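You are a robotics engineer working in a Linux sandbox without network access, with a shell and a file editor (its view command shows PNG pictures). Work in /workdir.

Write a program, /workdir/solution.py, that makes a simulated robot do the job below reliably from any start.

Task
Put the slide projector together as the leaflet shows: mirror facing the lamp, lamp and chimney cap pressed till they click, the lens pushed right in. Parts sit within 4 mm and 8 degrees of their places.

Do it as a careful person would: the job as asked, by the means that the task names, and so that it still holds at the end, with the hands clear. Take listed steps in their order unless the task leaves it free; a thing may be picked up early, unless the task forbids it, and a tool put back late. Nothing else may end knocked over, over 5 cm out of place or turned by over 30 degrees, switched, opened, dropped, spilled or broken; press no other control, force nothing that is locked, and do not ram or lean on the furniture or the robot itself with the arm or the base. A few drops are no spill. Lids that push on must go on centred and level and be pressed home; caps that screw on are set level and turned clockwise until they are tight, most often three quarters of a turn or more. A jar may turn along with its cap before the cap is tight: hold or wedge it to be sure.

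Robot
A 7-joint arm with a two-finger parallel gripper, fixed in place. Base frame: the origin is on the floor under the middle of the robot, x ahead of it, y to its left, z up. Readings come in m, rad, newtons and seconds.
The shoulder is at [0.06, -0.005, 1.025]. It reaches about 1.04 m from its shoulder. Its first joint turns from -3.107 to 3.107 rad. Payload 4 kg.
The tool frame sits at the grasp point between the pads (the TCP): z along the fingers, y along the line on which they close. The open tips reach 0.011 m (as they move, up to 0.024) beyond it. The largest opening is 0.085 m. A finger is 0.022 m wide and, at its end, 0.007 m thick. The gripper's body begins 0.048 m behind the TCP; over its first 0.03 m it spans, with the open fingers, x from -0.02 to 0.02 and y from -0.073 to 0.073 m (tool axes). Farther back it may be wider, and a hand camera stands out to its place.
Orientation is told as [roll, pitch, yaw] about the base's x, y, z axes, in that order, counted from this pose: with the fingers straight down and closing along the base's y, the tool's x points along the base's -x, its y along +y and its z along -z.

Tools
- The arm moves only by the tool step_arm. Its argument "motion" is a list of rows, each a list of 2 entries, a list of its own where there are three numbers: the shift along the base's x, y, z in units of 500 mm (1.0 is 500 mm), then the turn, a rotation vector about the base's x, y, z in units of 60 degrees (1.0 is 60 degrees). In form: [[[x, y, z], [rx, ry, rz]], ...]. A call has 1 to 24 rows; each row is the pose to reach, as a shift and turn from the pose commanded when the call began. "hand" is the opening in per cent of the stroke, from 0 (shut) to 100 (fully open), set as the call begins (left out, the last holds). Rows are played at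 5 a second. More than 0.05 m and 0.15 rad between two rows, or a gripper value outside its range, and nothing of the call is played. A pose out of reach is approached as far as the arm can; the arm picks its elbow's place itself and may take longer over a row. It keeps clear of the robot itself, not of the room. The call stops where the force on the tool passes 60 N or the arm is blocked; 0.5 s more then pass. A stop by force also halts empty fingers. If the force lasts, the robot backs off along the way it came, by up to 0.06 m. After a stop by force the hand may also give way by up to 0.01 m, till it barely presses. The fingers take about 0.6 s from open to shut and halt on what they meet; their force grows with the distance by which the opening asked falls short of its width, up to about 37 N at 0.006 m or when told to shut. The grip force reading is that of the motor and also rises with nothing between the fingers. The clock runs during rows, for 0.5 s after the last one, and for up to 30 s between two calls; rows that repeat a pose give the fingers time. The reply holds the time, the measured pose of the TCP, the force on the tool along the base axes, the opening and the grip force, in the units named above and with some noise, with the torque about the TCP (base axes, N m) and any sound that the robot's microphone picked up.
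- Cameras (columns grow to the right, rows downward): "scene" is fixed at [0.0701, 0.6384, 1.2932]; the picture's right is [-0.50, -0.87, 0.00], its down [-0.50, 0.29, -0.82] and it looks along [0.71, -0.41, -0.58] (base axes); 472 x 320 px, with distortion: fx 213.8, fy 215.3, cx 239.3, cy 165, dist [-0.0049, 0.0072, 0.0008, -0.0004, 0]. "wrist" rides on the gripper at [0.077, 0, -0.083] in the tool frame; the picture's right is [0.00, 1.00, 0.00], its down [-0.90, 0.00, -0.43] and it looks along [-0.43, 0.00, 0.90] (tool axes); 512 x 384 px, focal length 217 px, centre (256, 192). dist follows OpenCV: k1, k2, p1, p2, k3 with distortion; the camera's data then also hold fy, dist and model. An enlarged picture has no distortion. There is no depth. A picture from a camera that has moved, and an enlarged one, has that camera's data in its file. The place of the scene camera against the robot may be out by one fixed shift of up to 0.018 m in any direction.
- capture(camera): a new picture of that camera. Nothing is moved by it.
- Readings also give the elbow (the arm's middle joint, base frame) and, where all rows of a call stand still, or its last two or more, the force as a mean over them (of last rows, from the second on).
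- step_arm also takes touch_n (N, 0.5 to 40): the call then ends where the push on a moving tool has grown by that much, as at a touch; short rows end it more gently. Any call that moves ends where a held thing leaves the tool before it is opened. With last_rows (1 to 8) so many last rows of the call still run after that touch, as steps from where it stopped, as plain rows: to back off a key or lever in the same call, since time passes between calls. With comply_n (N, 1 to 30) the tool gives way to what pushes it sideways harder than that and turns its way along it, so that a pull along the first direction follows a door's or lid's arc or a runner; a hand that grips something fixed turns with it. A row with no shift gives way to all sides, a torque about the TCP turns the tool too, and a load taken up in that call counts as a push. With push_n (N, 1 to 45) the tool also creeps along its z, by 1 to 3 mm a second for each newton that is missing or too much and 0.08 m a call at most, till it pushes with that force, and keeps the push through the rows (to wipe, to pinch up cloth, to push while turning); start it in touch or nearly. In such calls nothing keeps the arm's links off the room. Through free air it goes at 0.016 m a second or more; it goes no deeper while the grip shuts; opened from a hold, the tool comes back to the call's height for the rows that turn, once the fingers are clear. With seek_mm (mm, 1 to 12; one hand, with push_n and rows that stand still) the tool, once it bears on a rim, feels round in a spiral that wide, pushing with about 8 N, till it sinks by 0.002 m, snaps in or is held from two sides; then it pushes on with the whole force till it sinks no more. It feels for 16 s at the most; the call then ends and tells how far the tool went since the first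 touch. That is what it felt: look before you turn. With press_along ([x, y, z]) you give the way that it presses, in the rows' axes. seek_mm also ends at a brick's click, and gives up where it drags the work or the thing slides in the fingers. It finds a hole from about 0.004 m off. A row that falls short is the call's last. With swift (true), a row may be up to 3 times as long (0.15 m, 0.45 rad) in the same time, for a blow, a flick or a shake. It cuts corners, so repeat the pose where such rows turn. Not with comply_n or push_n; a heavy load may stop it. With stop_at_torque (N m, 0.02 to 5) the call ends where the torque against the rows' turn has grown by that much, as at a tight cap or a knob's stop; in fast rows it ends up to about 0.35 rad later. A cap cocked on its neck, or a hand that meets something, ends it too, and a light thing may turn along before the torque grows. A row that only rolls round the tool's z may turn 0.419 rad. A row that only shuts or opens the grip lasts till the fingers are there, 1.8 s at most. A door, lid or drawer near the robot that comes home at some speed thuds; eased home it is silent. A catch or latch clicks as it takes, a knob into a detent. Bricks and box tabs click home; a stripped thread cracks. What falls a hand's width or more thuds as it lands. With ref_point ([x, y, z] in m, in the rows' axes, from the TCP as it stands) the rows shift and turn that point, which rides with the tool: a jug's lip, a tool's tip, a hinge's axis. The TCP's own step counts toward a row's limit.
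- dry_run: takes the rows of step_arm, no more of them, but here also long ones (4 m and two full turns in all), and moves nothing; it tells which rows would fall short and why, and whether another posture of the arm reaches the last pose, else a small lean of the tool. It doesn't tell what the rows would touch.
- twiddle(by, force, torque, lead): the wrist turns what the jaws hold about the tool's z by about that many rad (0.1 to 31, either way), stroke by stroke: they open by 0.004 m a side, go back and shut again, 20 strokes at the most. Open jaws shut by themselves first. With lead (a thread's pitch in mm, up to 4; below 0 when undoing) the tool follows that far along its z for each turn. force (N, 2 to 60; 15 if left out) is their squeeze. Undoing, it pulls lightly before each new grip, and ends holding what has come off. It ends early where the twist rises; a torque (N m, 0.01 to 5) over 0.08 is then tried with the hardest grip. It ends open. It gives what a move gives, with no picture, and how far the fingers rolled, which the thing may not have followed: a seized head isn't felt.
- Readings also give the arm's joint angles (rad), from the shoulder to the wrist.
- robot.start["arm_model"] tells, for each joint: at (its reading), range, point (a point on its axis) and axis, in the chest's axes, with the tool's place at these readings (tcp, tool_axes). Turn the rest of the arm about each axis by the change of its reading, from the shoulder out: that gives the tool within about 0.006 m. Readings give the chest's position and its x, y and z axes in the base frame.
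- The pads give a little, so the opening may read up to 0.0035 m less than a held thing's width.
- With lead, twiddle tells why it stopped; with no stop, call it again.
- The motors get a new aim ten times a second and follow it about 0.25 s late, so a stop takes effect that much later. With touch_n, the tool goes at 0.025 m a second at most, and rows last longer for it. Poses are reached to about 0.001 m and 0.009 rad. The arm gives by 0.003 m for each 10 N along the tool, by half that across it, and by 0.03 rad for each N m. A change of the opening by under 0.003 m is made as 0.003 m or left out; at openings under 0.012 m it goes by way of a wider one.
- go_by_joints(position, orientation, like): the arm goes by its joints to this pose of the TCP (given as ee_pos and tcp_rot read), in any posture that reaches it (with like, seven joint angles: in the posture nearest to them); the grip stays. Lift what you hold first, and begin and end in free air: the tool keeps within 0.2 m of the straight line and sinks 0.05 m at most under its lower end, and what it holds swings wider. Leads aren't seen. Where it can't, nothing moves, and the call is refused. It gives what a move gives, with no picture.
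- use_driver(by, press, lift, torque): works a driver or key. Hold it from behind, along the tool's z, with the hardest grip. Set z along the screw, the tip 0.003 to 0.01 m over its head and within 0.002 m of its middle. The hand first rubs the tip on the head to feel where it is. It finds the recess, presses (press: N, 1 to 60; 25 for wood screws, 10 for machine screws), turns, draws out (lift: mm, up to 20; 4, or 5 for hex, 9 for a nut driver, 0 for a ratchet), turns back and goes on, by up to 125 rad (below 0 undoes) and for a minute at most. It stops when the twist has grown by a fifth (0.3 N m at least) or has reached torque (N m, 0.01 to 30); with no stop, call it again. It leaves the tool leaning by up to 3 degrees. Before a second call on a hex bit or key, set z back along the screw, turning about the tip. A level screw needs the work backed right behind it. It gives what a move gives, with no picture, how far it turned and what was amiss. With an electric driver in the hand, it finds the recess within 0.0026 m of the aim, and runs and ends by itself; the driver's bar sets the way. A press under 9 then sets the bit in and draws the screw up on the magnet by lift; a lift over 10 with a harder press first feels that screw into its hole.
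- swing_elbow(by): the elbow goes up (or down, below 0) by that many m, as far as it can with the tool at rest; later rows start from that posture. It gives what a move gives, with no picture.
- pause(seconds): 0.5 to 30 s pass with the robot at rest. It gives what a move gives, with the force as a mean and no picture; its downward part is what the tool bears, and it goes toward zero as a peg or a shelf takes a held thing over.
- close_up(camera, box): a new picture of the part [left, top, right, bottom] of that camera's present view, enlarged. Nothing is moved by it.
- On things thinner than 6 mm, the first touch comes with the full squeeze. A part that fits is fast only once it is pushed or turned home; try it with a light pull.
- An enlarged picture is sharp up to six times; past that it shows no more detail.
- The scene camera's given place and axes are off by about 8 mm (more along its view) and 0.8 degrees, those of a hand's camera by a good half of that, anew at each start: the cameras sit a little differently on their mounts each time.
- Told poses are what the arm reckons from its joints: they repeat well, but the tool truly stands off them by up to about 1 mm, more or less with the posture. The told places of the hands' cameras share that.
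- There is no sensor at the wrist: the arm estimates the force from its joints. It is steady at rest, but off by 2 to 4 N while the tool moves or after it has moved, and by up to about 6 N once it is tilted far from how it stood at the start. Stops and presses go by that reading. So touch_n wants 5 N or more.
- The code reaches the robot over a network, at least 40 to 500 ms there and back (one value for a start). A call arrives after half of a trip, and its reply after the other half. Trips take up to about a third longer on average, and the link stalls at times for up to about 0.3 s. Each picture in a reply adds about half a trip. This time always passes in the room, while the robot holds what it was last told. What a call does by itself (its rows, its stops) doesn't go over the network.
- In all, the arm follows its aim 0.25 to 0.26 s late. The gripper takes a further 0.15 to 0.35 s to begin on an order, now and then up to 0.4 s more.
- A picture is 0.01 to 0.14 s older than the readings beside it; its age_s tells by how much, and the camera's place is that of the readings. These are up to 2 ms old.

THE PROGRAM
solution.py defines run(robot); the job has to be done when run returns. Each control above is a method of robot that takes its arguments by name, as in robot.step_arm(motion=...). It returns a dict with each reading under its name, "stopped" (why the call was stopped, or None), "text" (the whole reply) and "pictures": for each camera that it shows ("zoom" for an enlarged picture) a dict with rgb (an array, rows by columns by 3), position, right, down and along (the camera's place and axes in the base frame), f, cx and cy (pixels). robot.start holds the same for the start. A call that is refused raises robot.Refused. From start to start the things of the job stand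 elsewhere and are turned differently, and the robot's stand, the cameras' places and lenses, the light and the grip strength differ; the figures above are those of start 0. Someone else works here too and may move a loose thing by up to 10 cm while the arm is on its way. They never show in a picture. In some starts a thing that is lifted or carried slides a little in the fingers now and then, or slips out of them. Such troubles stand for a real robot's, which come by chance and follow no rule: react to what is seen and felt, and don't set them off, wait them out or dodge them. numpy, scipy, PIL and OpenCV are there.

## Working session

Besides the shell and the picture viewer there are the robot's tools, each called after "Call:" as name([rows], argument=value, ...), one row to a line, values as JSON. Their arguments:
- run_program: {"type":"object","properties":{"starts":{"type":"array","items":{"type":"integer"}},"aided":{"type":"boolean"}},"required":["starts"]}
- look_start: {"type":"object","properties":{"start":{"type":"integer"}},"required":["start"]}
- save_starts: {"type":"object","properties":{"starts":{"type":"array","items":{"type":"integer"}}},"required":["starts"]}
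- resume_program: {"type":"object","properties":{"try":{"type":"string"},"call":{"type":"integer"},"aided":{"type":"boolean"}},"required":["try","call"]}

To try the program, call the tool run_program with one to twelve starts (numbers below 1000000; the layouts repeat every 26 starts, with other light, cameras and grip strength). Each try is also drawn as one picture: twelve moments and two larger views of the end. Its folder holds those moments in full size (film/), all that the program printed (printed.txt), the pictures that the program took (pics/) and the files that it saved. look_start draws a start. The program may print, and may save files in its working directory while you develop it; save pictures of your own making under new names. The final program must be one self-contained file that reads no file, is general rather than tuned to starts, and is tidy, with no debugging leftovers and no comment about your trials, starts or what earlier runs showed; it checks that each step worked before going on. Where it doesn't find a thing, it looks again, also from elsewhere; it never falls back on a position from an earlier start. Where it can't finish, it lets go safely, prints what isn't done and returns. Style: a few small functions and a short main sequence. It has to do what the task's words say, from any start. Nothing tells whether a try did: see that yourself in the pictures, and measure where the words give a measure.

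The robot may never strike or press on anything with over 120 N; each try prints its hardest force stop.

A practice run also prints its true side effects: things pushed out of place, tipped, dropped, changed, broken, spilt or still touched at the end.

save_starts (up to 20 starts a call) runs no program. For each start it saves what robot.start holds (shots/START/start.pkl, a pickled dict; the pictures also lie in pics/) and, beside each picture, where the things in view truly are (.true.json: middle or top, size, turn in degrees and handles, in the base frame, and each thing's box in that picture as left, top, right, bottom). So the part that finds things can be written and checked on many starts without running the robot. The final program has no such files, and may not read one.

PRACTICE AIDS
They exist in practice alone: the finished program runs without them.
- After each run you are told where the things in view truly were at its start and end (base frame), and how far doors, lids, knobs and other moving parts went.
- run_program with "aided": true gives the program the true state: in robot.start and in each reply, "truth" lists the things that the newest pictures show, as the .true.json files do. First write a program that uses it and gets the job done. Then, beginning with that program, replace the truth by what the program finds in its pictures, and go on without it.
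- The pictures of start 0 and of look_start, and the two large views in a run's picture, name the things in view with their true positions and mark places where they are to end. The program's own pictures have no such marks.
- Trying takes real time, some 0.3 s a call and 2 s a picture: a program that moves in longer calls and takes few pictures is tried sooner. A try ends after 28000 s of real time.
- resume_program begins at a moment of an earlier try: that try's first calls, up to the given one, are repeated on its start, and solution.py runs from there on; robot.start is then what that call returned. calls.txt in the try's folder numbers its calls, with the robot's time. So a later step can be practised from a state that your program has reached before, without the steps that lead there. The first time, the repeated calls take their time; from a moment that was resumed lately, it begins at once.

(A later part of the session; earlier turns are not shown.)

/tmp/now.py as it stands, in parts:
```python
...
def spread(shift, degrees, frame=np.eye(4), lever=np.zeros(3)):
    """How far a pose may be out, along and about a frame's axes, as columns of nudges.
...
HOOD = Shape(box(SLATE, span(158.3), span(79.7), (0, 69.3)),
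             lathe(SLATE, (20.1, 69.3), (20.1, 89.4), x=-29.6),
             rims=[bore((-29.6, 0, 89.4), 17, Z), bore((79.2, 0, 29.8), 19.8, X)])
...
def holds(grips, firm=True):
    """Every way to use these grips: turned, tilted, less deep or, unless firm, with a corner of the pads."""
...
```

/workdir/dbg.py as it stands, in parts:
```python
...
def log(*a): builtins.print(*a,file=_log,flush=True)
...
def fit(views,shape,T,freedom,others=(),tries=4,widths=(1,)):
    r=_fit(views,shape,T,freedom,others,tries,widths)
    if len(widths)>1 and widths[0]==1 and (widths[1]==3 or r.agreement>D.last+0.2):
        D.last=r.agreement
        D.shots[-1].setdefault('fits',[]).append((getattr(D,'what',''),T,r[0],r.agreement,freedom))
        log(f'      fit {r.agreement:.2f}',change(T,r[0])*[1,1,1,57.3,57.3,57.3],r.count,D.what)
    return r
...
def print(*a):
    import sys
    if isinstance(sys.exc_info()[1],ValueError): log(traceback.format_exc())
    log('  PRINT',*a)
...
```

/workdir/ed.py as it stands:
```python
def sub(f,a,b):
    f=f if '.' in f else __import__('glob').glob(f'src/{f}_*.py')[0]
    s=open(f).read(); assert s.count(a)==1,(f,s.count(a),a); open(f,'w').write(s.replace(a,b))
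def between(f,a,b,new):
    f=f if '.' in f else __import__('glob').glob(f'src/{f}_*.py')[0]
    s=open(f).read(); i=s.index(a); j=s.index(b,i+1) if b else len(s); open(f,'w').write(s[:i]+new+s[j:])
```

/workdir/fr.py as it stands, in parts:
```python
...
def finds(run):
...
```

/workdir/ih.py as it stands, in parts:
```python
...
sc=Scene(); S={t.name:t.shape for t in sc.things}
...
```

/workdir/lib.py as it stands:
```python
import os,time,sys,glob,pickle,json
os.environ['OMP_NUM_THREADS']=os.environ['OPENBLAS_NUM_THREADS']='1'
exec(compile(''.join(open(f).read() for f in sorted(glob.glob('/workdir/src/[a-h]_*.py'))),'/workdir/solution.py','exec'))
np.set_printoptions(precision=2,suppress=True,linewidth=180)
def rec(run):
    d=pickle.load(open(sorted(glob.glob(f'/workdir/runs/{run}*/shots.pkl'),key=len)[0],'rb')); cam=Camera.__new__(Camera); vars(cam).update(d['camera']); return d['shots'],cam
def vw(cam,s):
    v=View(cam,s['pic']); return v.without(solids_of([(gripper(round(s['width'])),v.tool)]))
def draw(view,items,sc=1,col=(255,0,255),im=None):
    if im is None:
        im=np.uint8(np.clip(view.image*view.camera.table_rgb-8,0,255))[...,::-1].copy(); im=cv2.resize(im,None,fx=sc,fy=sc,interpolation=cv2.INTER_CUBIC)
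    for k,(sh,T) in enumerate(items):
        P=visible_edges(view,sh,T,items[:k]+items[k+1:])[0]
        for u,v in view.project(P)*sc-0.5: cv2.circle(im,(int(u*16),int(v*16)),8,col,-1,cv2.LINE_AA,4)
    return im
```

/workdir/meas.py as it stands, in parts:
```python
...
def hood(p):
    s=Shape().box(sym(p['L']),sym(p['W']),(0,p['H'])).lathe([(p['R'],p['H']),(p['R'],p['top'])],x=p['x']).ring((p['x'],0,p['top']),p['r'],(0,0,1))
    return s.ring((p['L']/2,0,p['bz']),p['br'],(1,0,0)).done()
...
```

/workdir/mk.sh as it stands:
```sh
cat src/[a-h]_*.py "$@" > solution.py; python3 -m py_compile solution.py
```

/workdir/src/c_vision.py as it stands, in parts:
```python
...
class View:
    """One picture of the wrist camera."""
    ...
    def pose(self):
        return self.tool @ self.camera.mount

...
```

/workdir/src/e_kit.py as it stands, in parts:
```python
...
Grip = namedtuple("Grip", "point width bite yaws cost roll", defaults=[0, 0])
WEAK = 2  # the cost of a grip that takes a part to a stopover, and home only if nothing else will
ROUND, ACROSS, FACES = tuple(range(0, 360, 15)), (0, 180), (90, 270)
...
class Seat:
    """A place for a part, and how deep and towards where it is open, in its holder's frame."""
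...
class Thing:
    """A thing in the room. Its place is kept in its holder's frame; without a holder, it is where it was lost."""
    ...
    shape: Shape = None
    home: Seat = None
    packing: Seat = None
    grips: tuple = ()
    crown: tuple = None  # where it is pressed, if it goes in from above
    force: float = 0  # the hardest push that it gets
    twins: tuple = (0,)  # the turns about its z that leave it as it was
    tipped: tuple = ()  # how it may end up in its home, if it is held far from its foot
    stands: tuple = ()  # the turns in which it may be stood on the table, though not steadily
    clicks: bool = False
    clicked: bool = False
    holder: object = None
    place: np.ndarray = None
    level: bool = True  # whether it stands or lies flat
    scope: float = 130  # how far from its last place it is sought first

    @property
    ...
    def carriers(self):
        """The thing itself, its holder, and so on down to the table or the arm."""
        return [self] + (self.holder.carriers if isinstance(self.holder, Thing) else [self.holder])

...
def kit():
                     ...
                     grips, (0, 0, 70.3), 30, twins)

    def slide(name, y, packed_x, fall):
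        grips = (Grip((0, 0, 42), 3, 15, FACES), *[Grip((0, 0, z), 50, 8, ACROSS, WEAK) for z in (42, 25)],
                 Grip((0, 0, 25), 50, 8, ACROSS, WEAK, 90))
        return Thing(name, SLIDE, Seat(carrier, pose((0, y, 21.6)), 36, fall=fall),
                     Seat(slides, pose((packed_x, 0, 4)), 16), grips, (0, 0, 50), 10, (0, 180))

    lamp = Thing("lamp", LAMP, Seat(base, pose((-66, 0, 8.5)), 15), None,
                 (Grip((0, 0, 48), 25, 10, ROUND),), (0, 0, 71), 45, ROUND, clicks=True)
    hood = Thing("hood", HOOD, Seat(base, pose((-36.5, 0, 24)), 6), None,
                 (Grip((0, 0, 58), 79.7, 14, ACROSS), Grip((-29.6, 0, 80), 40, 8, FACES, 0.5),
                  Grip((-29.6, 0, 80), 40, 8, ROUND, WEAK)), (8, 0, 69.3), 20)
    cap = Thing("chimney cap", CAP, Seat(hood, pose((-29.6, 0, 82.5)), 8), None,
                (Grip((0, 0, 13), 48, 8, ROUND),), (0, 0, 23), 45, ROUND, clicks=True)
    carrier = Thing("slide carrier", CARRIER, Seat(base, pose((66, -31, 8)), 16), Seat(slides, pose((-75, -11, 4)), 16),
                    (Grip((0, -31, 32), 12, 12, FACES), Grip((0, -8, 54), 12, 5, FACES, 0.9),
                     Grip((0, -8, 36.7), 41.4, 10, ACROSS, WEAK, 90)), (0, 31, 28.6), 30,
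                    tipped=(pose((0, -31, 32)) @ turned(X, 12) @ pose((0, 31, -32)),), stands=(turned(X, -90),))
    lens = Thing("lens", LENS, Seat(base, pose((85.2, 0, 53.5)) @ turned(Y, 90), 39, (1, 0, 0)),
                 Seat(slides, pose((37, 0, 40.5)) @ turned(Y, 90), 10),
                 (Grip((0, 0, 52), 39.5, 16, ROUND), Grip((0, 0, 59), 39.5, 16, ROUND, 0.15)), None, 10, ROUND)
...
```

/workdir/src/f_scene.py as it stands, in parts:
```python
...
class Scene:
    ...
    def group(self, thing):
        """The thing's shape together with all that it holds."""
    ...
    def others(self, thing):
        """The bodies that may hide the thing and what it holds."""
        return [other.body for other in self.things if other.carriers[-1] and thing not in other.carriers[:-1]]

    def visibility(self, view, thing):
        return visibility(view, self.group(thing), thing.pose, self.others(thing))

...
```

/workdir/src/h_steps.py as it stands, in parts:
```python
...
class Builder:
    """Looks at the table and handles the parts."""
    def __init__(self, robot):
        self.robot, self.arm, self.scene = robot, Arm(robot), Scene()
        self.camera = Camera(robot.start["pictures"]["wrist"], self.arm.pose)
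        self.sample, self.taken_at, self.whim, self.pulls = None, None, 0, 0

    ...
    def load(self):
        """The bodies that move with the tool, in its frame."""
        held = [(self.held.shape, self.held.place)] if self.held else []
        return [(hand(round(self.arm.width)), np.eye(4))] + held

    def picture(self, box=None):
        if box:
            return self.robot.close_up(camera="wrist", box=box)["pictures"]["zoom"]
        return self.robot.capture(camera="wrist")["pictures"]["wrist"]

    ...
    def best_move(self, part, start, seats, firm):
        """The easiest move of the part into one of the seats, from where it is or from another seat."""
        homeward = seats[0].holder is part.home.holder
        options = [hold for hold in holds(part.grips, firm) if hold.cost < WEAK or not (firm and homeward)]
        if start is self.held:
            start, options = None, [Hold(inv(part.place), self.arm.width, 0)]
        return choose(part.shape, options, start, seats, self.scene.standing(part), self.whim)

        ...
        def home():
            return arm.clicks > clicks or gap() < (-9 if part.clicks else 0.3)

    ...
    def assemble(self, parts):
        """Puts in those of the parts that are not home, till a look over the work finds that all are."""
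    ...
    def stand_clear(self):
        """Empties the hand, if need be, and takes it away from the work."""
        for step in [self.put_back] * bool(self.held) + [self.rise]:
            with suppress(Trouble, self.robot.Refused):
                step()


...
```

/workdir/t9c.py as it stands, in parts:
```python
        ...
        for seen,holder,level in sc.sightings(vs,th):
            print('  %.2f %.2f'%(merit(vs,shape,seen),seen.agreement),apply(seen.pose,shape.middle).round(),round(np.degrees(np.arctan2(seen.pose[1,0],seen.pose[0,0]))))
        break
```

View /workdir/m1.png

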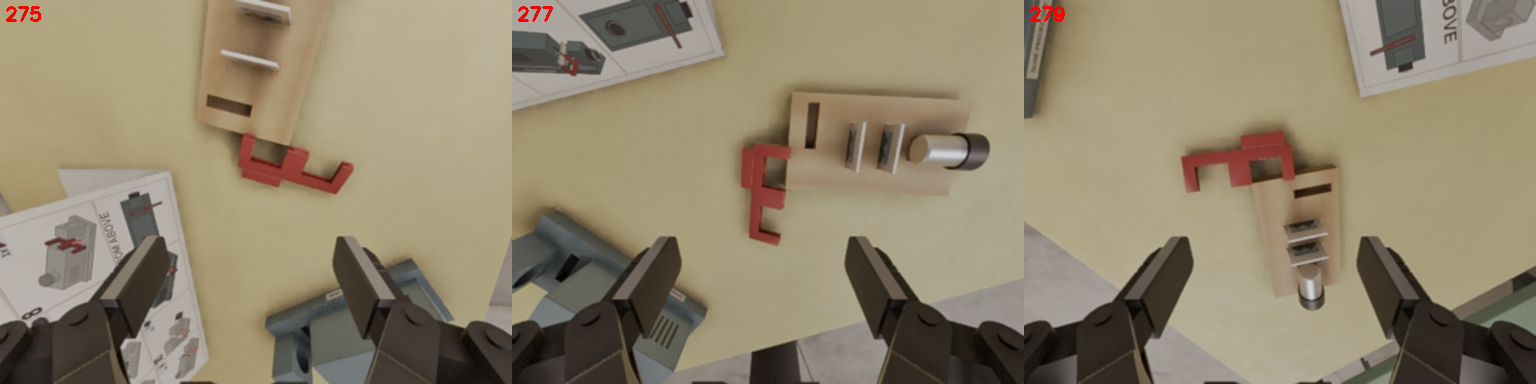

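```bash
cd /workdir && cat > e36.py <<'EOF'
from ed import *
sub('e','''    stands: tuple = ()''','''    laden: tuple = ()  # its grips while another part sits on it, if they differ
    stands: tuple = ()''')
between('e','''    hood = Thing("hood"''','''    cap = Thing("chimney cap"''','''    hood = Thing("hood", HOOD, Seat(base, pose((-36.5, 0, 24)), 6), None, hood_grips(80, 40), (8, 0, 69.3), 20,
                 laden=hood_grips(95, 48))
''')
sub('e','''    lamp = Thing("lamp"''','''    def hood_grips(z, chimney):
        return (Grip((0, 0, 58), 79.7, 14, ACROSS), Grip((-29.6, 0, z), chimney, 8, FACES, 0.5),
                Grip((-29.6, 0, z), chimney, 8, ROUND, WEAK))

    lamp = Thing("lamp"''')
sub('h','''        options = [hold for hold in holds(part.grips, firm) if''','''        grips = part.laden if part.laden and self.scene.group(part) is not part.shape else part.grips
        options = [hold for hold in holds(grips, firm) if''')
EOF
python3 e36.py; cp runs/050_start192/shots.pkl s192.pkl; python3 - <<'EOF'
import pickle
d=pickle.load(open('/workdir/s192.pkl','rb'))
f=[f for f in d['finds'] if f['call']==327][0]
import numpy as np
open('/workdir/inj.py','w').write('''
# ======== practice: go on from a recorded state
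from numpy import array, float32, uint8
import base64
F=pickle.loads(base64.b64decode(%r))
def _run(robot):
    b=Builder(robot); sc=b.scene; vars(b.camera).update(F['camera']); sc.top=F['top']; P={t.name:t for t in sc.things}; P['table']=sc.table
    for n,(h,place,level,last,clicked) in F['state'].items(): t=P[n]; t.holder,t.place,t.level,t.clicked=P[h],place,level,clicked
    b.sample=View(b.camera,b.picture())
    with suppress(Trouble): b.assemble(sc.parts)
    b.stand_clear(); log('LEFT',[p.name for p in sc.parts if not p.seated])
'''%__import__('base64').b64encode(pickle.dumps(dict(camera=d['camera'],top=f['top'],state=f['state']))))
EOF
rm s192.pkl; sed -i 's/self.camera = Camera(robot.start\["pictures"\]\["wrist"\], self.arm.pose)/&/' src/h_steps.py; sh mk.sh dbg.py inj.py; awk 'length>120' src/*.py
```

```text
(no output)
```

Call:
resume_program(try="050_start192", call=320, aided=true)

```text
start 192: the program crashed; ended at 755 s after 0 calls; force stops 0; side effects: none; picture: runs/055_start192/film.png
truly, at the start (base frame, m): projector base middle [0.529, 0.168, 0.782], turned -107.0 degrees; lamp mirror middle [0.564, 0.51, 0.779], turned -89.0 degrees; condenser lens middle [0.563, 0.548, 0.779], turned -89.0 degrees; heat filter middle [0.565, 0.434, 0.779], turned -89.0 degrees; condenser lens middle [0.565, 0.472, 0.779], turned -89.0 degrees; lamp hood middle [0.804, 0.481, 0.785], turned -4.0 degrees; slide carrier middle [0.619, -0.065, 0.773], turned -54.0 degrees; mountain slide middle [0.655, -0.096, 0.769], turned -54.0 degrees; mountain slide middle [0.677, -0.126, 0.769], turned -54.0 degrees; projection lens middle [0.711, -0.172, 0.781], turned -54.0 degrees; projector lamp middle [0.497, 0.372, 0.753], turned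 -14.0 degrees; chimney cap middle [0.687, 0.132, 0.751], turned 100.0 degrees; slide block middle [0.672, -0.119, 0.754], turned -54.0 degrees
truly, at the end (base frame, m): projector base middle [0.53, 0.169, 0.782], turned -107.0 degrees; lamp mirror middle [0.559, 0.264, 0.784], turned -107.0 degrees; condenser lens middle [0.539, 0.197, 0.784], turned -108.0 degrees; heat filter middle [0.531, 0.171, 0.784], turned -107.0 degrees; condenser lens middle [0.522, 0.144, 0.783], turned -107.0 degrees; lamp hood middle [0.633, 0.108, 0.795], turned 4.0 degrees; slide carrier middle [0.48, 0.115, 0.777], turned -107.0 degrees; mountain slide middle [0.509, 0.106, 0.794], turned -107.0 degrees; mountain slide middle [0.45, 0.125, 0.794], turned -107.0 degrees; projection lens middle [0.495, 0.06, 0.793], turned -107.0 degrees; projector lamp middle [0.549, 0.232, 0.784], turned -93.0 degrees; slide block middle [0.672, -0.119, 0.754], turned -54.0 degrees; optics block middle [0.565, 0.476, 0.75], turned -89.0 degrees
CRASH          ~~~~~~~~~~~~~~~~~~~~~~~^^^^^^^^^
KeyError: 'wrist'

Traceback (most recent call last):
  File "solution.py", line 1878, in run
    pickle.dump(dict(shots=D.shots,finds=D.finds,camera=D.b.camera and vars(D.b.camera)),open('shots.pkl','wb'))
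                                                        ^^^^^^^^^^
AttributeError: 'Builder' object has no attribute 'camera'
```

```bash
cd /workdir && sed -i "s/^    b=Builder(robot); sc=b.scene;/    robot.start=dict(robot.start,pictures=robot._r.capture(camera='wrist')['pictures'])\n&/" inj.py && sh mk.sh dbg.py inj.py
```

```text
(no output)
```

Call:
resume_program(try="050_start192", call=320, aided=true)

```text
start 192: the program ran to its end; ended at 1311 s after 142 calls; force stops 0; side effects: none; picture: runs/056_start192/film.png
truly, at the start (base frame, m): projector base middle [0.529, 0.168, 0.782], turned -107.0 degrees; lamp mirror middle [0.564, 0.51, 0.779], turned -89.0 degrees; condenser lens middle [0.563, 0.548, 0.779], turned -89.0 degrees; heat filter middle [0.565, 0.434, 0.779], turned -89.0 degrees; condenser lens middle [0.565, 0.472, 0.779], turned -89.0 degrees; lamp hood middle [0.804, 0.481, 0.785], turned -4.0 degrees; slide carrier middle [0.619, -0.065, 0.773], turned -54.0 degrees; mountain slide middle [0.655, -0.096, 0.769], turned -54.0 degrees; mountain slide middle [0.677, -0.126, 0.769], turned -54.0 degrees; projection lens middle [0.711, -0.172, 0.781], turned -54.0 degrees; projector lamp middle [0.497, 0.372, 0.753], turned -14.0 degrees; chimney cap middle [0.687, 0.132, 0.751], turned 100.0 degrees; slide block middle [0.672, -0.119, 0.754], turned -54.0 degrees
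truly, at the end (base frame, m): projector base middle [0.53, 0.169, 0.782], turned -107.0 degrees; lamp mirror middle [0.559, 0.264, 0.784], turned -107.0 degrees; condenser lens middle [0.539, 0.197, 0.784], turned -108.0 degrees; heat filter middle [0.531, 0.171, 0.784], turned -107.0 degrees; condenser lens middle [0.522, 0.144, 0.783], turned -107.0 degrees; lamp hood middle [0.639, 0.108, 0.795], turned 3.0 degrees; slide carrier middle [0.48, 0.115, 0.777], turned -107.0 degrees; mountain slide middle [0.509, 0.106, 0.794], turned -107.0 degrees; mountain slide middle [0.45, 0.125, 0.794], turned -107.0 degrees; projection lens middle [0.495, 0.06, 0.793], turned -107.0 degrees; projector lamp middle [0.549, 0.232, 0.784], turned -93.0 degrees; chimney cap middle [0.607, 0.155, 0.801], turned 3.0 degrees; slide block middle [0.672, -0.119, 0.754], turned -54.0 degrees
```

```bash
cd /workdir && grep -v '  fit \| pic$\|seen [^h]\|find [^h]' runs/056_start192/log.txt | sed 's/ J \[[^]]*\]//' | awk '/survey/{s=!s} !s' | cut -c1-150 | sed -n '1,75p'; grep 'TROUBLE\|plan' runs/056_start192/log.txt | cut -c1-120
```

```text
   look_over
  #2 759.2s 12 [505.2 161.5 915.9] [-10.   2. 120.] F [0.  0.3 0.5] w 53.6
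  #4 762.9s 11 [505.2 161.4 911.7] [  -0.   10. -160.] F [0.4 0.5 0.3] w 53.6
  #6 766.6s 11 [504.8 161.7 915.5] [ 10.   1. -80.] F [ 0.3 -0.4 -0.4] w 53.6
  #8 780.0s 11 [516.3 194.3 927.4] [  -2.   10. -165.] F [ 0.4  0.  -0.7] w 53.6
  #9 782.8s 10 [525.4 221.2 937.8] [-10.   2. 125.] F [0.2 1.  0.1] w 53.6
  #11 786.4s 11 [525.1 221.1 938.1] [   0.   10. -155.] F [ 0.9  0.1 -0.5] w 53.6
  #13 790.0s 11 [525.3 220.9 937.9] [ 10.   2. -74.] F [0.6 1.3 0.2] w 53.6
    seen heat filter err [-0.6  0.4 -0.8] yaw -0.2 tilt 0.6/0 0.0s
    seen hood err [-93.2  96.1  13.9] yaw -111.6 tilt 0.2/90 0.7s
   /look_over 
== chimney cap  (68s real)
   plan chimney cap True (48, 0.2, array([ 0. ,  0.9, -0.5]), 'hood', np.float64(2.88)) 0.5s
   pick
  #15 823.4s 11 [563.8 188.2 916. ] [ -12.   -2. -142.] F [0.1 0.  0. ] w 53.6
  #16 826.3s 10 [594.6 161.6 898.7] [ -3. -25. 163.] F [1.7 0.3 2.1] w 53.6
  #18 831.0s 2 hand=72.7 [594.5 162.  898.2] [ -3. -26. 163.] F [ 2.  -0.4  1.2] w 62.4
  #19 833.9s 4 touch_n=14 [595.7 159.  866.5] [ -1. -27. 162.] F [ 1.9 -0.7  2.2] w 62.9 stopped in row 2: the force on the tool changed by as much as
  !! TROUBLE the arm stopped: stopped in row 2: the force on the tool changed by as much as was asked; the commanded pose now lies on the row's line, 
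  PRINT Trouble: the arm stopped: stopped in row 2: the force on the tool changed by as much as was asked; the commanded pose now lies on the row's li
   recover
  #20 835.3s 3 [594.7 159.3 937.3] [ -5. -23. 163.] F [ 1.7 -0.4  0.7] w 62.4
  #21 837.3s 6 [ 490.2  128.3 1074.6] [ -0.   0. 162.] F [1.1 0.  0. ] w 62.4
   /survey 
   /recover 
== chimney cap  (116s real)
   plan chimney cap True None 45.6s
   plan chimney cap False None 90.6s
  !! TROUBLE the chimney cap cannot be brought home from where it is
  PRINT Trouble: the chimney cap cannot be brought home from where it is
   recover
  #32 883.5s 2 [ 481.9  246.9 1125.3] [   0.   20. -149.] F [-0.8 -0.3 -0.5] w 85.3
  #33 885.1s 4 [ 448.4  228.  1075.4] [  -0.   -0. -149.] F [ 0.6  0.8 -0.3] w 85.3
   /survey 
  #44 913.6s 15 [478.5  95.5 928.9] [-10.   2. 113.] F [0.1 0.9 0.2] w 85.3
  #46 917.2s 11 [478.7  95.9 928.7] [  -0.   10. -167.] F [ 0.4  0.3 -0.7] w 85.3
  #48 920.8s 11 [478.5  95.4 928.8] [ 10.   2. -87.] F [ 0.6  0.8 -0.6] w 85.3
   /recover 
== chimney cap  (332s real)
   plan chimney cap True None 55.7s
   plan chimney cap False None 216.1s
  !! TROUBLE the chimney cap cannot be brought home from where it is
  PRINT Trouble: the chimney cap cannot be brought home from where it is
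   recover
  #50 952.4s 2 [478.6  95.4 933.4] [ 10.   2. -87.] F [ 0.1 -0.5 -1.3] w 85.3
  #51 954.2s 5 [ 498.6  100.3 1074.8] [  0.   0. -87.] F [-0.2  0.8  0. ] w 85.3
   /survey 
  #62 984.4s 15 [478.9  83.2 929.2] [-10.   2. 111.] F [-0.1  1.1 -0.3] w 85.3
  #64 988.0s 11 [479.6  83.  928.9] [   0.   10. -169.] F [-0.4 -0.3 -0.5] w 85.3
  #66 991.6s 11 [478.9  82.9 929.1] [ 10.   2. -89.] F [0.3 0.9 0.1] w 85.3
   /recover 
== chimney cap  (686s real)
   plan chimney cap True None 43.5s
   plan chimney cap False None 163.5s
  !! TROUBLE the chimney cap cannot be brought home from where it is
  PRINT Trouble: the chimney cap cannot be brought home from where it is
   recover
  #68 1023.2s 2 [478.7  82.9 933.8] [ 10.   2. -89.] F [-0.5  0.9 -1.1] w 85.3
  #69 1025.0s 5 [ 501.    87.4 1075. ] [  0.  -0. -89.] F [ 1.1  0.8 -1.1] w 85.3
   /survey 
  #80 1056.0s 15 [478.3  90.5 928.9] [-10.   2. 112.] F [ 0.8  1.  -0.2] w 85.3
  #82 1059.7s 11 [478.8  91.6 928.5] [   0.   10. -168.] F [ 0.   0.7 -0.8] w 85.3
  #84 1063.3s 11 [478.4  91.7 928.7] [ 10.   2. -87.] F [ 0.5  1.5 -1. ] w 85.3
   /recover 
== chimney cap  (974s real)
   plan chimney cap True None 47.7s
   plan chimney cap False None 92.8s
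  !! TROUBLE the chimney cap cannot be brought home from where it is
  PRINT Trouble: the chimney cap cannot be brought home from where it is
   recover
  #86 1094.9s 2 [478.6  91.3 933.6] [ 10.   2. -87.] F [ 1.1  0.3 -0.6] w 85.3
  #87 1096.7s 5 [ 499.6   96.2 1075.2] [  0.  -0. -88.] F [0.3 0.8 0.1] w 85.3
   /survey 
  #98 1127.9s 16 [488.7  85.9 928.7] [-10.   2. 111.] F [0.9 1.2 1.1] w 85.3
  #100 1131.5s 11 [488.4  86.5 929.3] [   0.   10. -169.] F [ 0.6 -0.3 -0.5] w 85.3
   plan chimney cap True (48, 0.2, array([ 0. ,  0.9, -0.5]), 'hood', np.float64(2.88)) 0.5s
  !! TROUBLE the arm stopped: stopped in row 2: the force on the tool changed by as much as was asked; the commanded pos
   plan chimney cap True None 45.6s
   plan chimney cap False None 90.6s
  !! TROUBLE the chimney cap cannot be brought home from where it is
   plan chimney cap True None 55.7s
   plan chimney cap False None 216.1s
  !! TROUBLE the chimney cap cannot be brought home from where it is
   plan chimney cap True None 43.5s
   plan chimney cap False None 163.5s
  !! TROUBLE the chimney cap cannot be brought home from where it is
   plan chimney cap True None 47.7s
   plan chimney cap False None 92.8s
  !! TROUBLE the chimney cap cannot be brought home from where it is
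   plan chimney cap True None 42.6s
   plan chimney cap False None 156.7s
  !! TROUBLE the chimney cap cannot be brought home from where it is
   plan chimney cap True None 43.2s
   plan chimney cap False None 165.3s
  !! TROUBLE the chimney cap cannot be brought home from where it is
   plan chimney cap True None 44.9s
   plan chimney cap False None 167.6s
  !! TROUBLE the chimney cap cannot be brought home from where it is
  !! TROUBLE it failed too often
```

```bash
cd /workdir && cat > t9e.py <<'EOF'
from fr import *
for run in sys.argv[1:]:
  k=0
  for n,c,h,mk in finds(run):
    if n=='base' and h is not None:
        sc,views,th,tr=mk(); hood=sc.parts[5]
        if hood.holder is not sc.base: continue
        k+=1
        if k>4: break
        vs=[v for v in views if sc.visibility(v,hood)>15]
        ag=[fit([v],HOOD,hood.pose,spread(1,0.7),sc.others(hood),1).agreement for v in vs]
        print(run,c,np.array(ag),'pooled %.2f'%fit(vs,HOOD,hood.pose,spread(1,0.7),sc.others(hood),1).agreement,flush=True)
EOF
python3 t9e.py 056_start192 050_start192 050_start18{5,6,7,8} 046_start17{7,8,9} > o1.txt & python3 t9e.py 050_start189 050_start19{0,1,3,4} 046_start18{0,1,2,3,4} 044_start1{54,64,67,68} > o2.txt; wait; head -8 o1.txt; cat o1.txt o2.txt | tail -n +9 | awk '{print $NF, $0}' | sort -n | head -8; cat o1.txt o2.txt | wc -l
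```

```text
056_start192 7 [0.16 0.09 0.16] pooled 0.10
056_start192 31 [0.18 0.26 0.24] pooled 0.21
056_start192 43 [0.14 0.26 0.22] pooled 0.23
056_start192 61 [0.29 0.26 0.4 ] pooled 0.25
050_start192 192 [0.68 0.52 0.41] pooled 0.49
050_start192 246 [0.59 0.51 0.38] pooled 0.44
050_start192 327 [0.16 0.21 0.17] pooled 0.11
050_start185 165 [0.48 0.47 0.49] pooled 0.43
0.35 046_start178 307 [0.27 0.45 0.45] pooled 0.35
0.35 046_start179 377 [0.52 0.47 0.4 ] pooled 0.35
0.37 046_start184 261 [0.29 0.52 0.5 ] pooled 0.37
0.38 046_start179 208 [0.52 0.42 0.43] pooled 0.38
0.39 044_start164 196 [0.55 0.47 0.36] pooled 0.39
0.39 046_start178 236 [0.27 0.51 0.47] pooled 0.39
0.39 046_start179 233 [0.52 0.43 0.4 ] pooled 0.39
0.39 050_start191 205 [0.46 0.5  0.47] pooled 0.39
74
```

```bash
cd /workdir && cat > t9e.py <<'EOF'
from fr import *
for run in sys.argv[1:]:
  for n,c,h,mk in list(finds(run))[:200]:
    if n=='base' and h is not None:
        sc,views,th,tr=mk(); far=views[0].pose[2,3]>1150
        for p in sc.parts:
            if not isinstance(p.holder,Thing) or p.carriers[-1] is not sc.table or p.holder is not p.home.holder: continue
            vs=[v for v in views if sc.visibility(v,p)>15]
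            if not vs: continue
            f=fit(vs,p.shape,p.pose,spread(1,0.7),sc.others(p),1)
            ag=[fit([v],p.shape,p.pose,spread(1,0.7),sc.others(p),1).agreement for v in vs]
            print(run,c,p.name.replace(' ','_'),int(far),len(vs),'%.2f %.2f'%(max(ag),f.agreement),f.count,flush=True)
EOF
python3 t9e.py 050_start18{5,6,7,8} 046_start17{2,7,8,9} 044_start1{69,70,71} > o1.txt & python3 t9e.py 050_start189 050_start19{0,1,3,4} 046_start18{0,1,2,3,4} 044_start1{54,64,67,68} > o2.txt; wait; cat o1.txt o2.txt | python3 -c "
import sys,collections,numpy as np
D=collections.defaultdict(list)
for l in sys.stdin:
    r,c,n,far,k,m,p,cnt=l.split(); D[n,far].append((float(p),float(m),int(cnt)))
for k,v in sorted(D.items()):
    v=np.array(v); print(k,len(v),'pooled',np.sort(v[:,0])[:4],np.median(v[:,0]),'max',np.sort(v[:,1])[:3],'n',np.median(v[:,2]))
"
```

```text
('chimney_cap', '0') 75 pooled [0.51 0.52 0.53 0.56] 0.66 max [0.58 0.62 0.63] n 173.0
('chimney_cap', '1') 11 pooled [0.59 0.61 0.67 0.68] 0.69 max [0.61 0.61 0.65] n 210.0
('first_slide', '0') 25 pooled [0.31 0.42 0.42 0.43] 0.52 max [0.31 0.44 0.45] n 124.0
('first_slide', '1') 3 pooled [0.41 0.48 0.55] 0.48 max [0.45 0.45 0.55] n 136.0
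('front_condenser', '0') 25 pooled [0.37 0.41 0.43 0.43] 0.51 max [0.41 0.42 0.43] n 263.0
('front_condenser', '1') 1 pooled [0.46] 0.46 max [0.52] n 602.0
('heat_filter', '0') 25 pooled [0.4  0.42 0.46 0.46] 0.57 max [0.43 0.45 0.46] n 273.0
('heat_filter', '1') 1 pooled [0.47] 0.47 max [0.53] n 553.0
('hood', '0') 75 pooled [0.36 0.36 0.36 0.38] 0.43 max [0.45 0.45 0.49] n 914.0
('hood', '1') 11 pooled [0.41 0.42 0.43 0.43] 0.49 max [0.47 0.49 0.53] n 1218.0
('lamp', '0') 25 pooled [0.4  0.41 0.43 0.46] 0.53 max [0.49 0.51 0.52] n 392.0
('lamp', '1') 2 pooled [0.44 0.59] 0.515 max [0.58 0.6 ] n 425.5
('mirror', '0') 25 pooled [0.45 0.46 0.56 0.57] 0.66 max [0.46 0.47 0.6 ] n 337.0
('mirror', '1') 2 pooled [0.46 0.6 ] 0.53 max [0.49 0.6 ] n 201.0
('rear_condenser', '0') 25 pooled [0.34 0.37 0.37 0.38] 0.5 max [0.37 0.37 0.39] n 257.0
('rear_condenser', '1') 2 pooled [0.47 0.48] 0.475 max [0.51 0.56] n 415.5
('second_slide', '0') 18 pooled [0.47 0.53 0.53 0.57] 0.645 max [0.48 0.53 0.57] n 62.0
('second_slide', '1') 2 pooled [0.42 0.49] 0.45499999999999996 max [0.41 0.55] n 148.0
('slide_carrier', '0') 50 pooled [0.31 0.32 0.38 0.39] 0.52 max [0.36 0.37 0.43] n 503.5
('slide_carrier', '1') 5 pooled [0.36 0.41 0.47 0.54] 0.47 max [0.41 0.48 0.52] n 743.0
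```

```bash
cd /workdir && sed -i 's/p.holder is not p.home.holder: continue/p.holder is p.home.holder: continue/' t9e.py && python3 t9e.py 050_start18{5,6,7,8} 046_start17{2,7,8,9} 044_start1{69,70,71} 048_start{5,13} > o1.txt & sleep 1; cd /workdir; python3 t9e.py 050_start189 050_start19{0,1,3,4} 046_start18{0,1,2,3,4} 044_start1{54,64,67,68} 048_start{8,19} > o2.txt; wait; cat o1.txt o2.txt | python3 -c "
import sys,collections,numpy as np
D=collections.defaultdict(list)
for l in sys.stdin:
    r,c,n,far,k,m,p,cnt=l.split(); D[n,far].append((float(p),float(m),int(cnt)))
for k,v in sorted(D.items()):
    v=np.array(v); print(k,len(v),'pooled',np.sort(v[:,0])[:5],np.median(v[:,0]),'max',np.sort(v[:,1])[:4],'n',np.median(v[:,2]))
"
```

```text
('first_slide', '0') 44 pooled [0.33 0.34 0.37 0.39 0.39] 0.54 max [0.33 0.36 0.37 0.39] n 92.0
('first_slide', '1') 28 pooled [0.38 0.4  0.42 0.42 0.43] 0.48 max [0.38 0.42 0.43 0.43] n 109.0
('front_condenser', '1') 12 pooled [0.41 0.44 0.47 0.49 0.49] 0.52 max [0.41 0.44 0.47 0.49] n 162.0
('heat_filter', '1') 16 pooled [0.47 0.52 0.53 0.55 0.57] 0.62 max [0.46 0.52 0.53 0.55] n 162.0
('lens', '0') 3 pooled [0.37 0.39 0.43] 0.39 max [0.37 0.39 0.43] n 63.0
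('lens', '1') 32 pooled [0.37 0.41 0.42 0.46 0.46] 0.52 max [0.37 0.46 0.47 0.48] n 265.0
('mirror', '1') 21 pooled [0.45 0.47 0.56 0.61 0.61] 0.65 max [0.45 0.56 0.56 0.61] n 140.0
('rear_condenser', '1') 20 pooled [0.47 0.47 0.47 0.48 0.48] 0.54 max [0.47 0.47 0.47 0.48] n 227.5
('second_slide', '0') 32 pooled [0.43 0.44 0.44 0.45 0.45] 0.605 max [0.44 0.45 0.45 0.46] n 91.0
('second_slide', '1') 21 pooled [0.37 0.42 0.43 0.43 0.45] 0.52 max [0.37 0.42 0.43 0.43] n 140.0
('slide_carrier', '0') 44 pooled [0.3  0.31 0.41 0.43 0.43] 0.56 max [0.32 0.37 0.46 0.5 ] n 407.5
('slide_carrier', '1') 11 pooled [0.36 0.37 0.45 0.46 0.5 ] 0.5 max [0.45 0.51 0.53 0.54] n 538.0
```

```bash
cd /workdir && ls && cat mk.sh && cat ed.py && cat src/f_scene.py
```

```text
__pycache__
a.png
a.txt
ag.py
aim.py
be.py
cl.py
cm.py
col.py
col2.py
cr.py
cs.npy
cs.py
data.py
dbg.py
dbg1.py
dl.sh
dm.py
drop.py
drop2.py
drop3.py
drop4.py
e1.py
e10.py
e11.py
e12.py
e13.py
e14.py
e15.py
e16.py
e17.py
e18.py
e19.py
e2.py
e20.py
e21.py
e22.py
e23.py
e24.py
e25.py
e26.py
e27.py
e28.py
e29.py
e3.py
e30.py
e31.py
e32.py
e33.py
e34.py
e35.py
e36.py
e4.py
e5.py
e6.py
e7.py
e8.py
e9.py
ed.py
fr.py
gm.py
grip0.py
hs.py
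hx.py
ih.py
ih0.pkl
ih1.pkl
inj.py
jp.py
kin.py
le.py
le2.py
lg.sh
lg2.sh
lib.py
lib0.py
lib1.py
m1.png
m14.png
m17.png
m2.png
m29.png
m32.png
m41.png
mb.png
mc.png
mc.py
meas.py
meas2.py
meas3.py
meas4.py
meas5.py
meas6.py
meas7.py
meas8.py
meas9.py
mh.png
mk.sh
ml.png
mo.png
mont.py
mount13.pkl
ms.png
o1.txt
o2.txt
ortho.py
p1.txt
p2.txt
pa.txt
pb.txt
pf.py
pics
pt.py
pt2.py
pt3.py
runs
sc148.pkl
shots
sk.py
sl.py
solution.py
sq.py
sq2.py
sq3.py
src
ss.py
start0
sv.py
t1.py
t10.py
t19.py
t2.py
t20.py
t21.py
t22.py
t3.py
t30.pkl
t30.py
t31.py
t32.py
t33.py
t34.py
t35.py
t3b.py
t4.py
t5.py
t6.py
t7.py
t8.py
t9.py
t9b.py
t9c.py
t9d.py
t9e.py
tab.py
tab2.py
tab3.py
v0.pkl
v1.pkl
vis0.py
vt.py
wd.py
wf.py
z1.py
z2.py
z3.py
z4.py
zz.py
cat src/[a-h]_*.py "$@" > solution.py; python3 -m py_compile solution.py
def sub(f,a,b):
    f=f if '.' in f else __import__('glob').glob(f'src/{f}_*.py')[0]
    s=open(f).read(); assert s.count(a)==1,(f,s.count(a),a); open(f,'w').write(s.replace(a,b))
def between(f,a,b,new):
    f=f if '.' in f else __import__('glob').glob(f'src/{f}_*.py')[0]
    s=open(f).read(); i=s.index(a); j=s.index(b,i+1) if b else len(s); open(f,'w').write(s[:i]+new+s[j:])


# ---------------------------------------------------------------- knowing where things are

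CELL = 7.0
GRID = np.stack(np.meshgrid(np.arange(200, 1300, CELL), np.arange(-900, 900, CELL), TABLE, indexing="ij"), -1)[:, :, 0]
ON_TABLE, LOOSE = spread((4, 4, 0.1), (0.05, 0.05, 4)), spread(4, 8)


def resting(shape, turn):
    """The shape's pose when it lies turned like this on the floor, its middle over the origin."""
    middle, lowest = apply(turn, shape.middle), apply(turn, shape.corners)[:, 2].min(initial=0)
    return pose((-middle[0], -middle[1], -lowest)) @ turn


def levelled(shape, T):
    """The nearest pose in which the shape rests on the table."""
    up = max([*T[:3, :3].T, *-T[:3, :3].T], key=lambda axis: axis[2])
    turn = pose(turn=np.cross(up, Z)) @ pose(turn=T[:3, :3])
    return pose((*apply(T, shape.middle)[:2], TABLE)) @ resting(shape, turn)


def steady(shape, rest):
    """Whether the shape is unlikely to topple from this pose on the floor."""
    size = np.ptp(apply(rest, shape.corners), axis=0)
    return shape is CAP or size[2] < 1.15 * size[:2].min()


def distance(points, bodies):
    """How far the points are from the nearest of the bodies."""
    return np.min([np.full(len(points), np.inf), *[shape.distance(apply(inv(T), points)) for shape, T in bodies]], 0)


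def nearness(thing, points):
    """How likely a thing is to turn up at these points, from 1 down."""
    if thing.place is None:
        return 1
    return np.interp(norm((points - thing.middle)[..., :2], axis=-1) - thing.scope, (0, 470), (1, 0.4))


def in_sight(views, shape, T, share=0.7):
    """Whether this share of the shape would show in one of the views."""
    return max(view.clear[view.pixels(apply(T, shape.cloud))].mean() for view in views) > share


class Scene:
    """Everything on the table, as last seen."""

    def __init__(self):
        self.fixtures, self.parts = kit()
        self.base, self.leaflet = self.fixtures[:2]
        self.table = SimpleNamespace(pose=np.eye(4))
        self.top, self.groups = None, {}
        for part in self.parts:
            if part.packing:
                part.holder, part.place = part.packing.holder, part.packing.place

    @property
    def things(self):
        return self.fixtures + self.parts

    def standing(self, *but):
        """The bodies that stand on the table or in each other, but for these and what they hold."""
        return [thing.body for thing in self.things
                if thing.carriers[-1] is self.table and not any(other in thing.carriers[:-1] for other in but)]

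    def group(self, thing):
        """The thing's shape together with all that it holds."""
        def within(rider):
            return np.eye(4) if rider is thing else within(rider.holder) @ rider.place

        bodies = [(rider.shape, within(rider)) for rider in self.things if thing in rider.carriers[:-1]]
        key = tuple((shape, T.tobytes()) for shape, T in bodies)
        if thing not in self.groups or self.groups[thing][0] != key:
            self.groups[thing] = key, joined(bodies) if bodies[1:] else thing.shape
        return self.groups[thing][1]

    def map_table(self, views):
        """Notes which points of GRID lie on the table."""
        bare = cv2.erode(np.uint8(likeness(views, BARE, GRID) > 0.6), np.ones((5, 5), np.uint8))
        outlines = cv2.findContours(bare, cv2.RETR_EXTERNAL, cv2.CHAIN_APPROX_SIMPLE)[0]
        if not outlines:
            raise Trouble("the table is not in sight")
        top = cv2.fillConvexPoly(0 * bare, cv2.convexHull(max(outlines, key=cv2.contourArea)), 1)
        self.top = cv2.erode(top, np.ones((3, 3), np.uint8))

    def free_spots(self, part):
        """Two points of the table, near at hand, with room round them for the part."""
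        room = norm((part.shape.high - part.shape.low)[:2]) / 2
        inland = cv2.distanceTransform(np.pad(self.top, 1), cv2.DIST_L2, 3)[1:-1, 1:-1] * CELL
        spots = GRID[inland > room + 25]
        gaps = distance(spots + 10 * Z, self.standing(part))
        worth = np.minimum(gaps - room, 70) - 0.3 * abs(norm((spots - SHOULDER)[:, :2], axis=1) - 500)
        spots = spots[np.argsort(-worth)]
        return spots[0], spots[np.argmax(norm(spots - spots[0], axis=1) > 120)]

    def backdrop(self, view, thing):
        """The view for seeking a thing among the things that are known, on the table alone if it is a part."""
        lost = [part.body for part in self.parts if part.lost and part.shape.size < thing.shape.size]
        solids = solids_of(self.standing(thing) + lost)
        if self.leaflet.holder and thing is not self.leaflet:
            solids.append(placed(self.leaflet.pose, LEAFLET_ROOM))
        view = view.against(solids, {solid.colour for solid in self.group(thing).solids})
        if thing.home:
            cells = np.float32((view.ground() - GRID[0, 0]) / CELL)
            view.clear &= cv2.remap(self.top, cells[..., 1], cells[..., 0], cv2.INTER_NEAREST)
        return view

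    def on_table(self, views, thing, turns):
        """Poses of a thing, turned in these ways, wherever the table is free and not seen to be bare."""
        shape, guesses = thing.shape, []
        every = 1 + int(shape.size // 150)
        spots = GRID[::every, ::every][self.top[::every, ::every] > 0]
        for rest in (resting(shape, turn) for turn in turns):
            middles = spots + apply(rest, shape.middle)
            bare = np.min([likeness(views, BARE, middles + 12 * side) for side in (0, X, Y)], 0)
            free = (bare < 0.5) & (distance(middles, self.standing(thing)) > 0) & (nearness(thing, middles) > 0.45)
            shifts = np.zeros((free.sum(), 4, 4))
            shifts[:, :3, 3] = spots[free]
            guesses += [turned(Z, yaw) @ rest + shifts for yaw in ROUND]
        return np.concatenate(guesses)

    def tumbled(self, views, part):
        """Poses of a part in any attitude, wherever its colour shows near the place at which it was lost."""
        skin, count = probes(part.shape)[0], 30000
        colour = np.bincount(skin[:, 12].astype(int)).argmax()
        points = RANDOM.uniform((-140, -140, TABLE), (140, 140, TABLE + 130), (100000, 3)) + part.middle * (1, 1, 0)
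        points = points[np.argsort(-likeness(views, colour, points, 1))[:600]]
        points = points[np.argsort(distance(points, self.standing(part)) < 0, kind="stable")[:150]]
        poses = np.repeat(np.eye(4)[None], count, 0)
        poses[:, :3, :3] = Rotation.random(count, RANDOM).as_matrix()
        marks = RANDOM.choice(skin[skin[:, 12] == colour, :3], count)
        poses[:, :3, 3] = RANDOM.choice(points, count) - np.einsum("nij,nj->ni", poses[:, :3, :3], marks)
        return poses

    def sightings(self, views, thing):
        """Fits of a thing wherever it may be, each with its holder and whether it lies level there."""
        shape, others = self.group(thing), self.standing(thing)
        if thing.holder:
            seen = fit(views, shape, thing.pose, ON_TABLE if thing.level else LOOSE, others)
            yield seen, self.table, thing.level
            if merit(views, shape, seen) > 0.28 or not thing.level or not in_sight(views, *thing.body):
                return
        usual = [pose(turn=thing.pose[:3, :3])] if thing.holder else LYING if thing.shape is LAMP else UPRIGHT
        level = [seen for turns in [usual] + [ANY_SIDE] * thing.fallen
                 for seen in search(views, shape, self.on_table(views, thing, turns), ON_TABLE, others)]
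        if level:
            best = max(level, key=lambda seen: merit(views, shape, seen))
            level += [fit(views, shape, T, ON_TABLE, others, 2, (0.5, 1.5, 3)) for T in flips(shape, best.pose)
                      if thing.fallen or T[2, 2] > -0.5]
        yield from ((seen, self.table, True) for seen in level)
        if thing.fallen:
            for seat in thing.packing, thing.home:
                if seat and seat.holder.carriers[-1] and (seat is thing.packing or seat.holder.in_place):
                    for T in (np.eye(4), *thing.tipped):
                        yield fit(views, shape, seat.pose @ T, spread(0.7, 0.7), others), seat.holder, True
            yield from ((seen, self.table, False) for seen in self.leanings(views, thing, level))

    def leanings(self, views, part, level):
        """Fits of a fallen part that need not lie level, in the end round the best of these and the level ones."""
        shape, others = self.group(part), self.standing(part)
        found = [fit(views, shape, part.pose, LOOSE, others)]
        for seen in search(views, shape, self.tumbled(views, part), LOOSE, others):
            found += [fit(views, shape, T, LOOSE / 4, others, 1) for T in flips(shape, seen.pose)]
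        best = max(level + found, key=lambda seen: merit(views, shape, seen))
        near = np.concatenate([scatter(T, 2.5 * LOOSE, 4000) for T in flips(shape, best.pose)])
        return [*found, *search(views, shape, near, LOOSE / 2, others)]

    def borne(self, thing, T):
        """How likely a thing is to rest at this pose, neither in the air nor in the table, from 1 down."""
        sunk = TABLE - apply(T, thing.shape.corners)[:, 2].min()
        return np.interp(max(sunk, clearance([(thing.shape, T)], self.standing(thing))), (4, 12), (1, 0.3))

    def find(self, views, thing):
        """Seeks a thing where it was or, if it does not show well there, anywhere; tells whether it was found."""
        views, shape = [self.backdrop(view, thing) for view in views], self.group(thing)

        def worth(seen, holder, level):
            odds = 1.3 if holder is not self.table else 1 if level else 0.85 * self.borne(thing, seen.pose)
            return merit(views, shape, seen) * odds * nearness(thing, apply(seen.pose, shape.middle))

        best = max(self.sightings(views, thing), key=lambda sighting: worth(*sighting), default=None)
        if not best or worth(*best) < 0.13:
            return False
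        (T, *_), holder, thing.level = best
        flat = levelled(shape, T)
        if not thing.level and norm(apply(T, shape.corners) - apply(flat, shape.corners), axis=1).max() < 3.5:
            T, thing.level = flat, True
        thing.settle(T, holder)
        if thing.home and thing.home.holder.carriers[-1] and thing.at_home:
            thing.settle(T, thing.home.holder)
        return True

    def check(self, views):
        """Gives up the places of the things that the views no longer show there."""
        for thing in self.things:
            if thing.holder is self.table:
                gone = not self.find(views, thing) and in_sight(views, *thing.body)
            else:
                gone = thing.carriers[-1] is self.table and self.missing(views, thing)
            if gone:
                thing.lose()

    def missing(self, views, part):
        """Whether a part should show plainly in its holder, and does not."""
        views = [view for view in views if self.visibility(view, part) > 15]
        fits = (fit([view], part.shape, part.pose, spread(1, 0.7), self.others(part), 1) for view in views)
        return max((seen.agreement for seen in fits), default=1) < 0.22

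    def others(self, thing):
        """The bodies that may hide the thing and what it holds."""
        return [other.body for other in self.things if other.carriers[-1] and thing not in other.carriers[:-1]]

    def visibility(self, view, thing):
        return visibility(view, self.group(thing), thing.pose, self.others(thing))

    def follow(self, views, thing, guesses, freedom, least):
        """Corrects the place of a thing from close views, if they show enough of it."""
        views = [view for view in views if self.visibility(view, thing) > 5]
        if views:
            fits = [fit(views, self.group(thing), T, freedom, self.others(thing), 3, (1, 3, 6)) for T in guesses]
            seen = max(fits, key=lambda one: one.support - 0.35 * one.count + 0.05 * one.count * (one is fits[0]))
            shifted = norm(apply(seen.pose, thing.shape.middle) - thing.middle) > 8
            if seen.agreement < (2 * least if shifted else least):
                raise thing.astray("is not where it was")
            thing.settle(seen.pose)
            if thing.holder is self.table and seen is not fits[0]:
                raise Trouble(f"the {thing.name} lies the other way round")

    def track(self, view, thing):
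        """Corrects the place of a thing, and of what it stands in."""
        root = thing.carriers[-2]
        guesses = flips(root.shape, root.pose) if root.pose[2, 2] < 0.9 or root.shape is HOOD else [root.pose]
        freedom = spread((1.2, 1.2, 0.02), (0.02, 0.02, 160 / root.shape.size)) if root.level else LOOSE / 4
        self.follow([view], root, guesses, freedom, 0.2)
        if thing is not root:
            guess, tilt = (thing.nearest_home.pose, 0.15) if thing.seated else (thing.pose, 0.5)
            self.follow([view], thing, [guess], spread((0.4, 0.4, 0.1), (tilt, 0.5, 0.5), guess), 0.1)

    def watch(self, view):
        """Makes sure that the things in plain sight still stand where they did."""
        for thing in self.things:
            if (thing.holder is self.table and thing is not self.leaflet
                    and in_sight([view], *thing.body, 0.4) and self.visibility(view, thing) > 20):
                self.track(view, thing)
```

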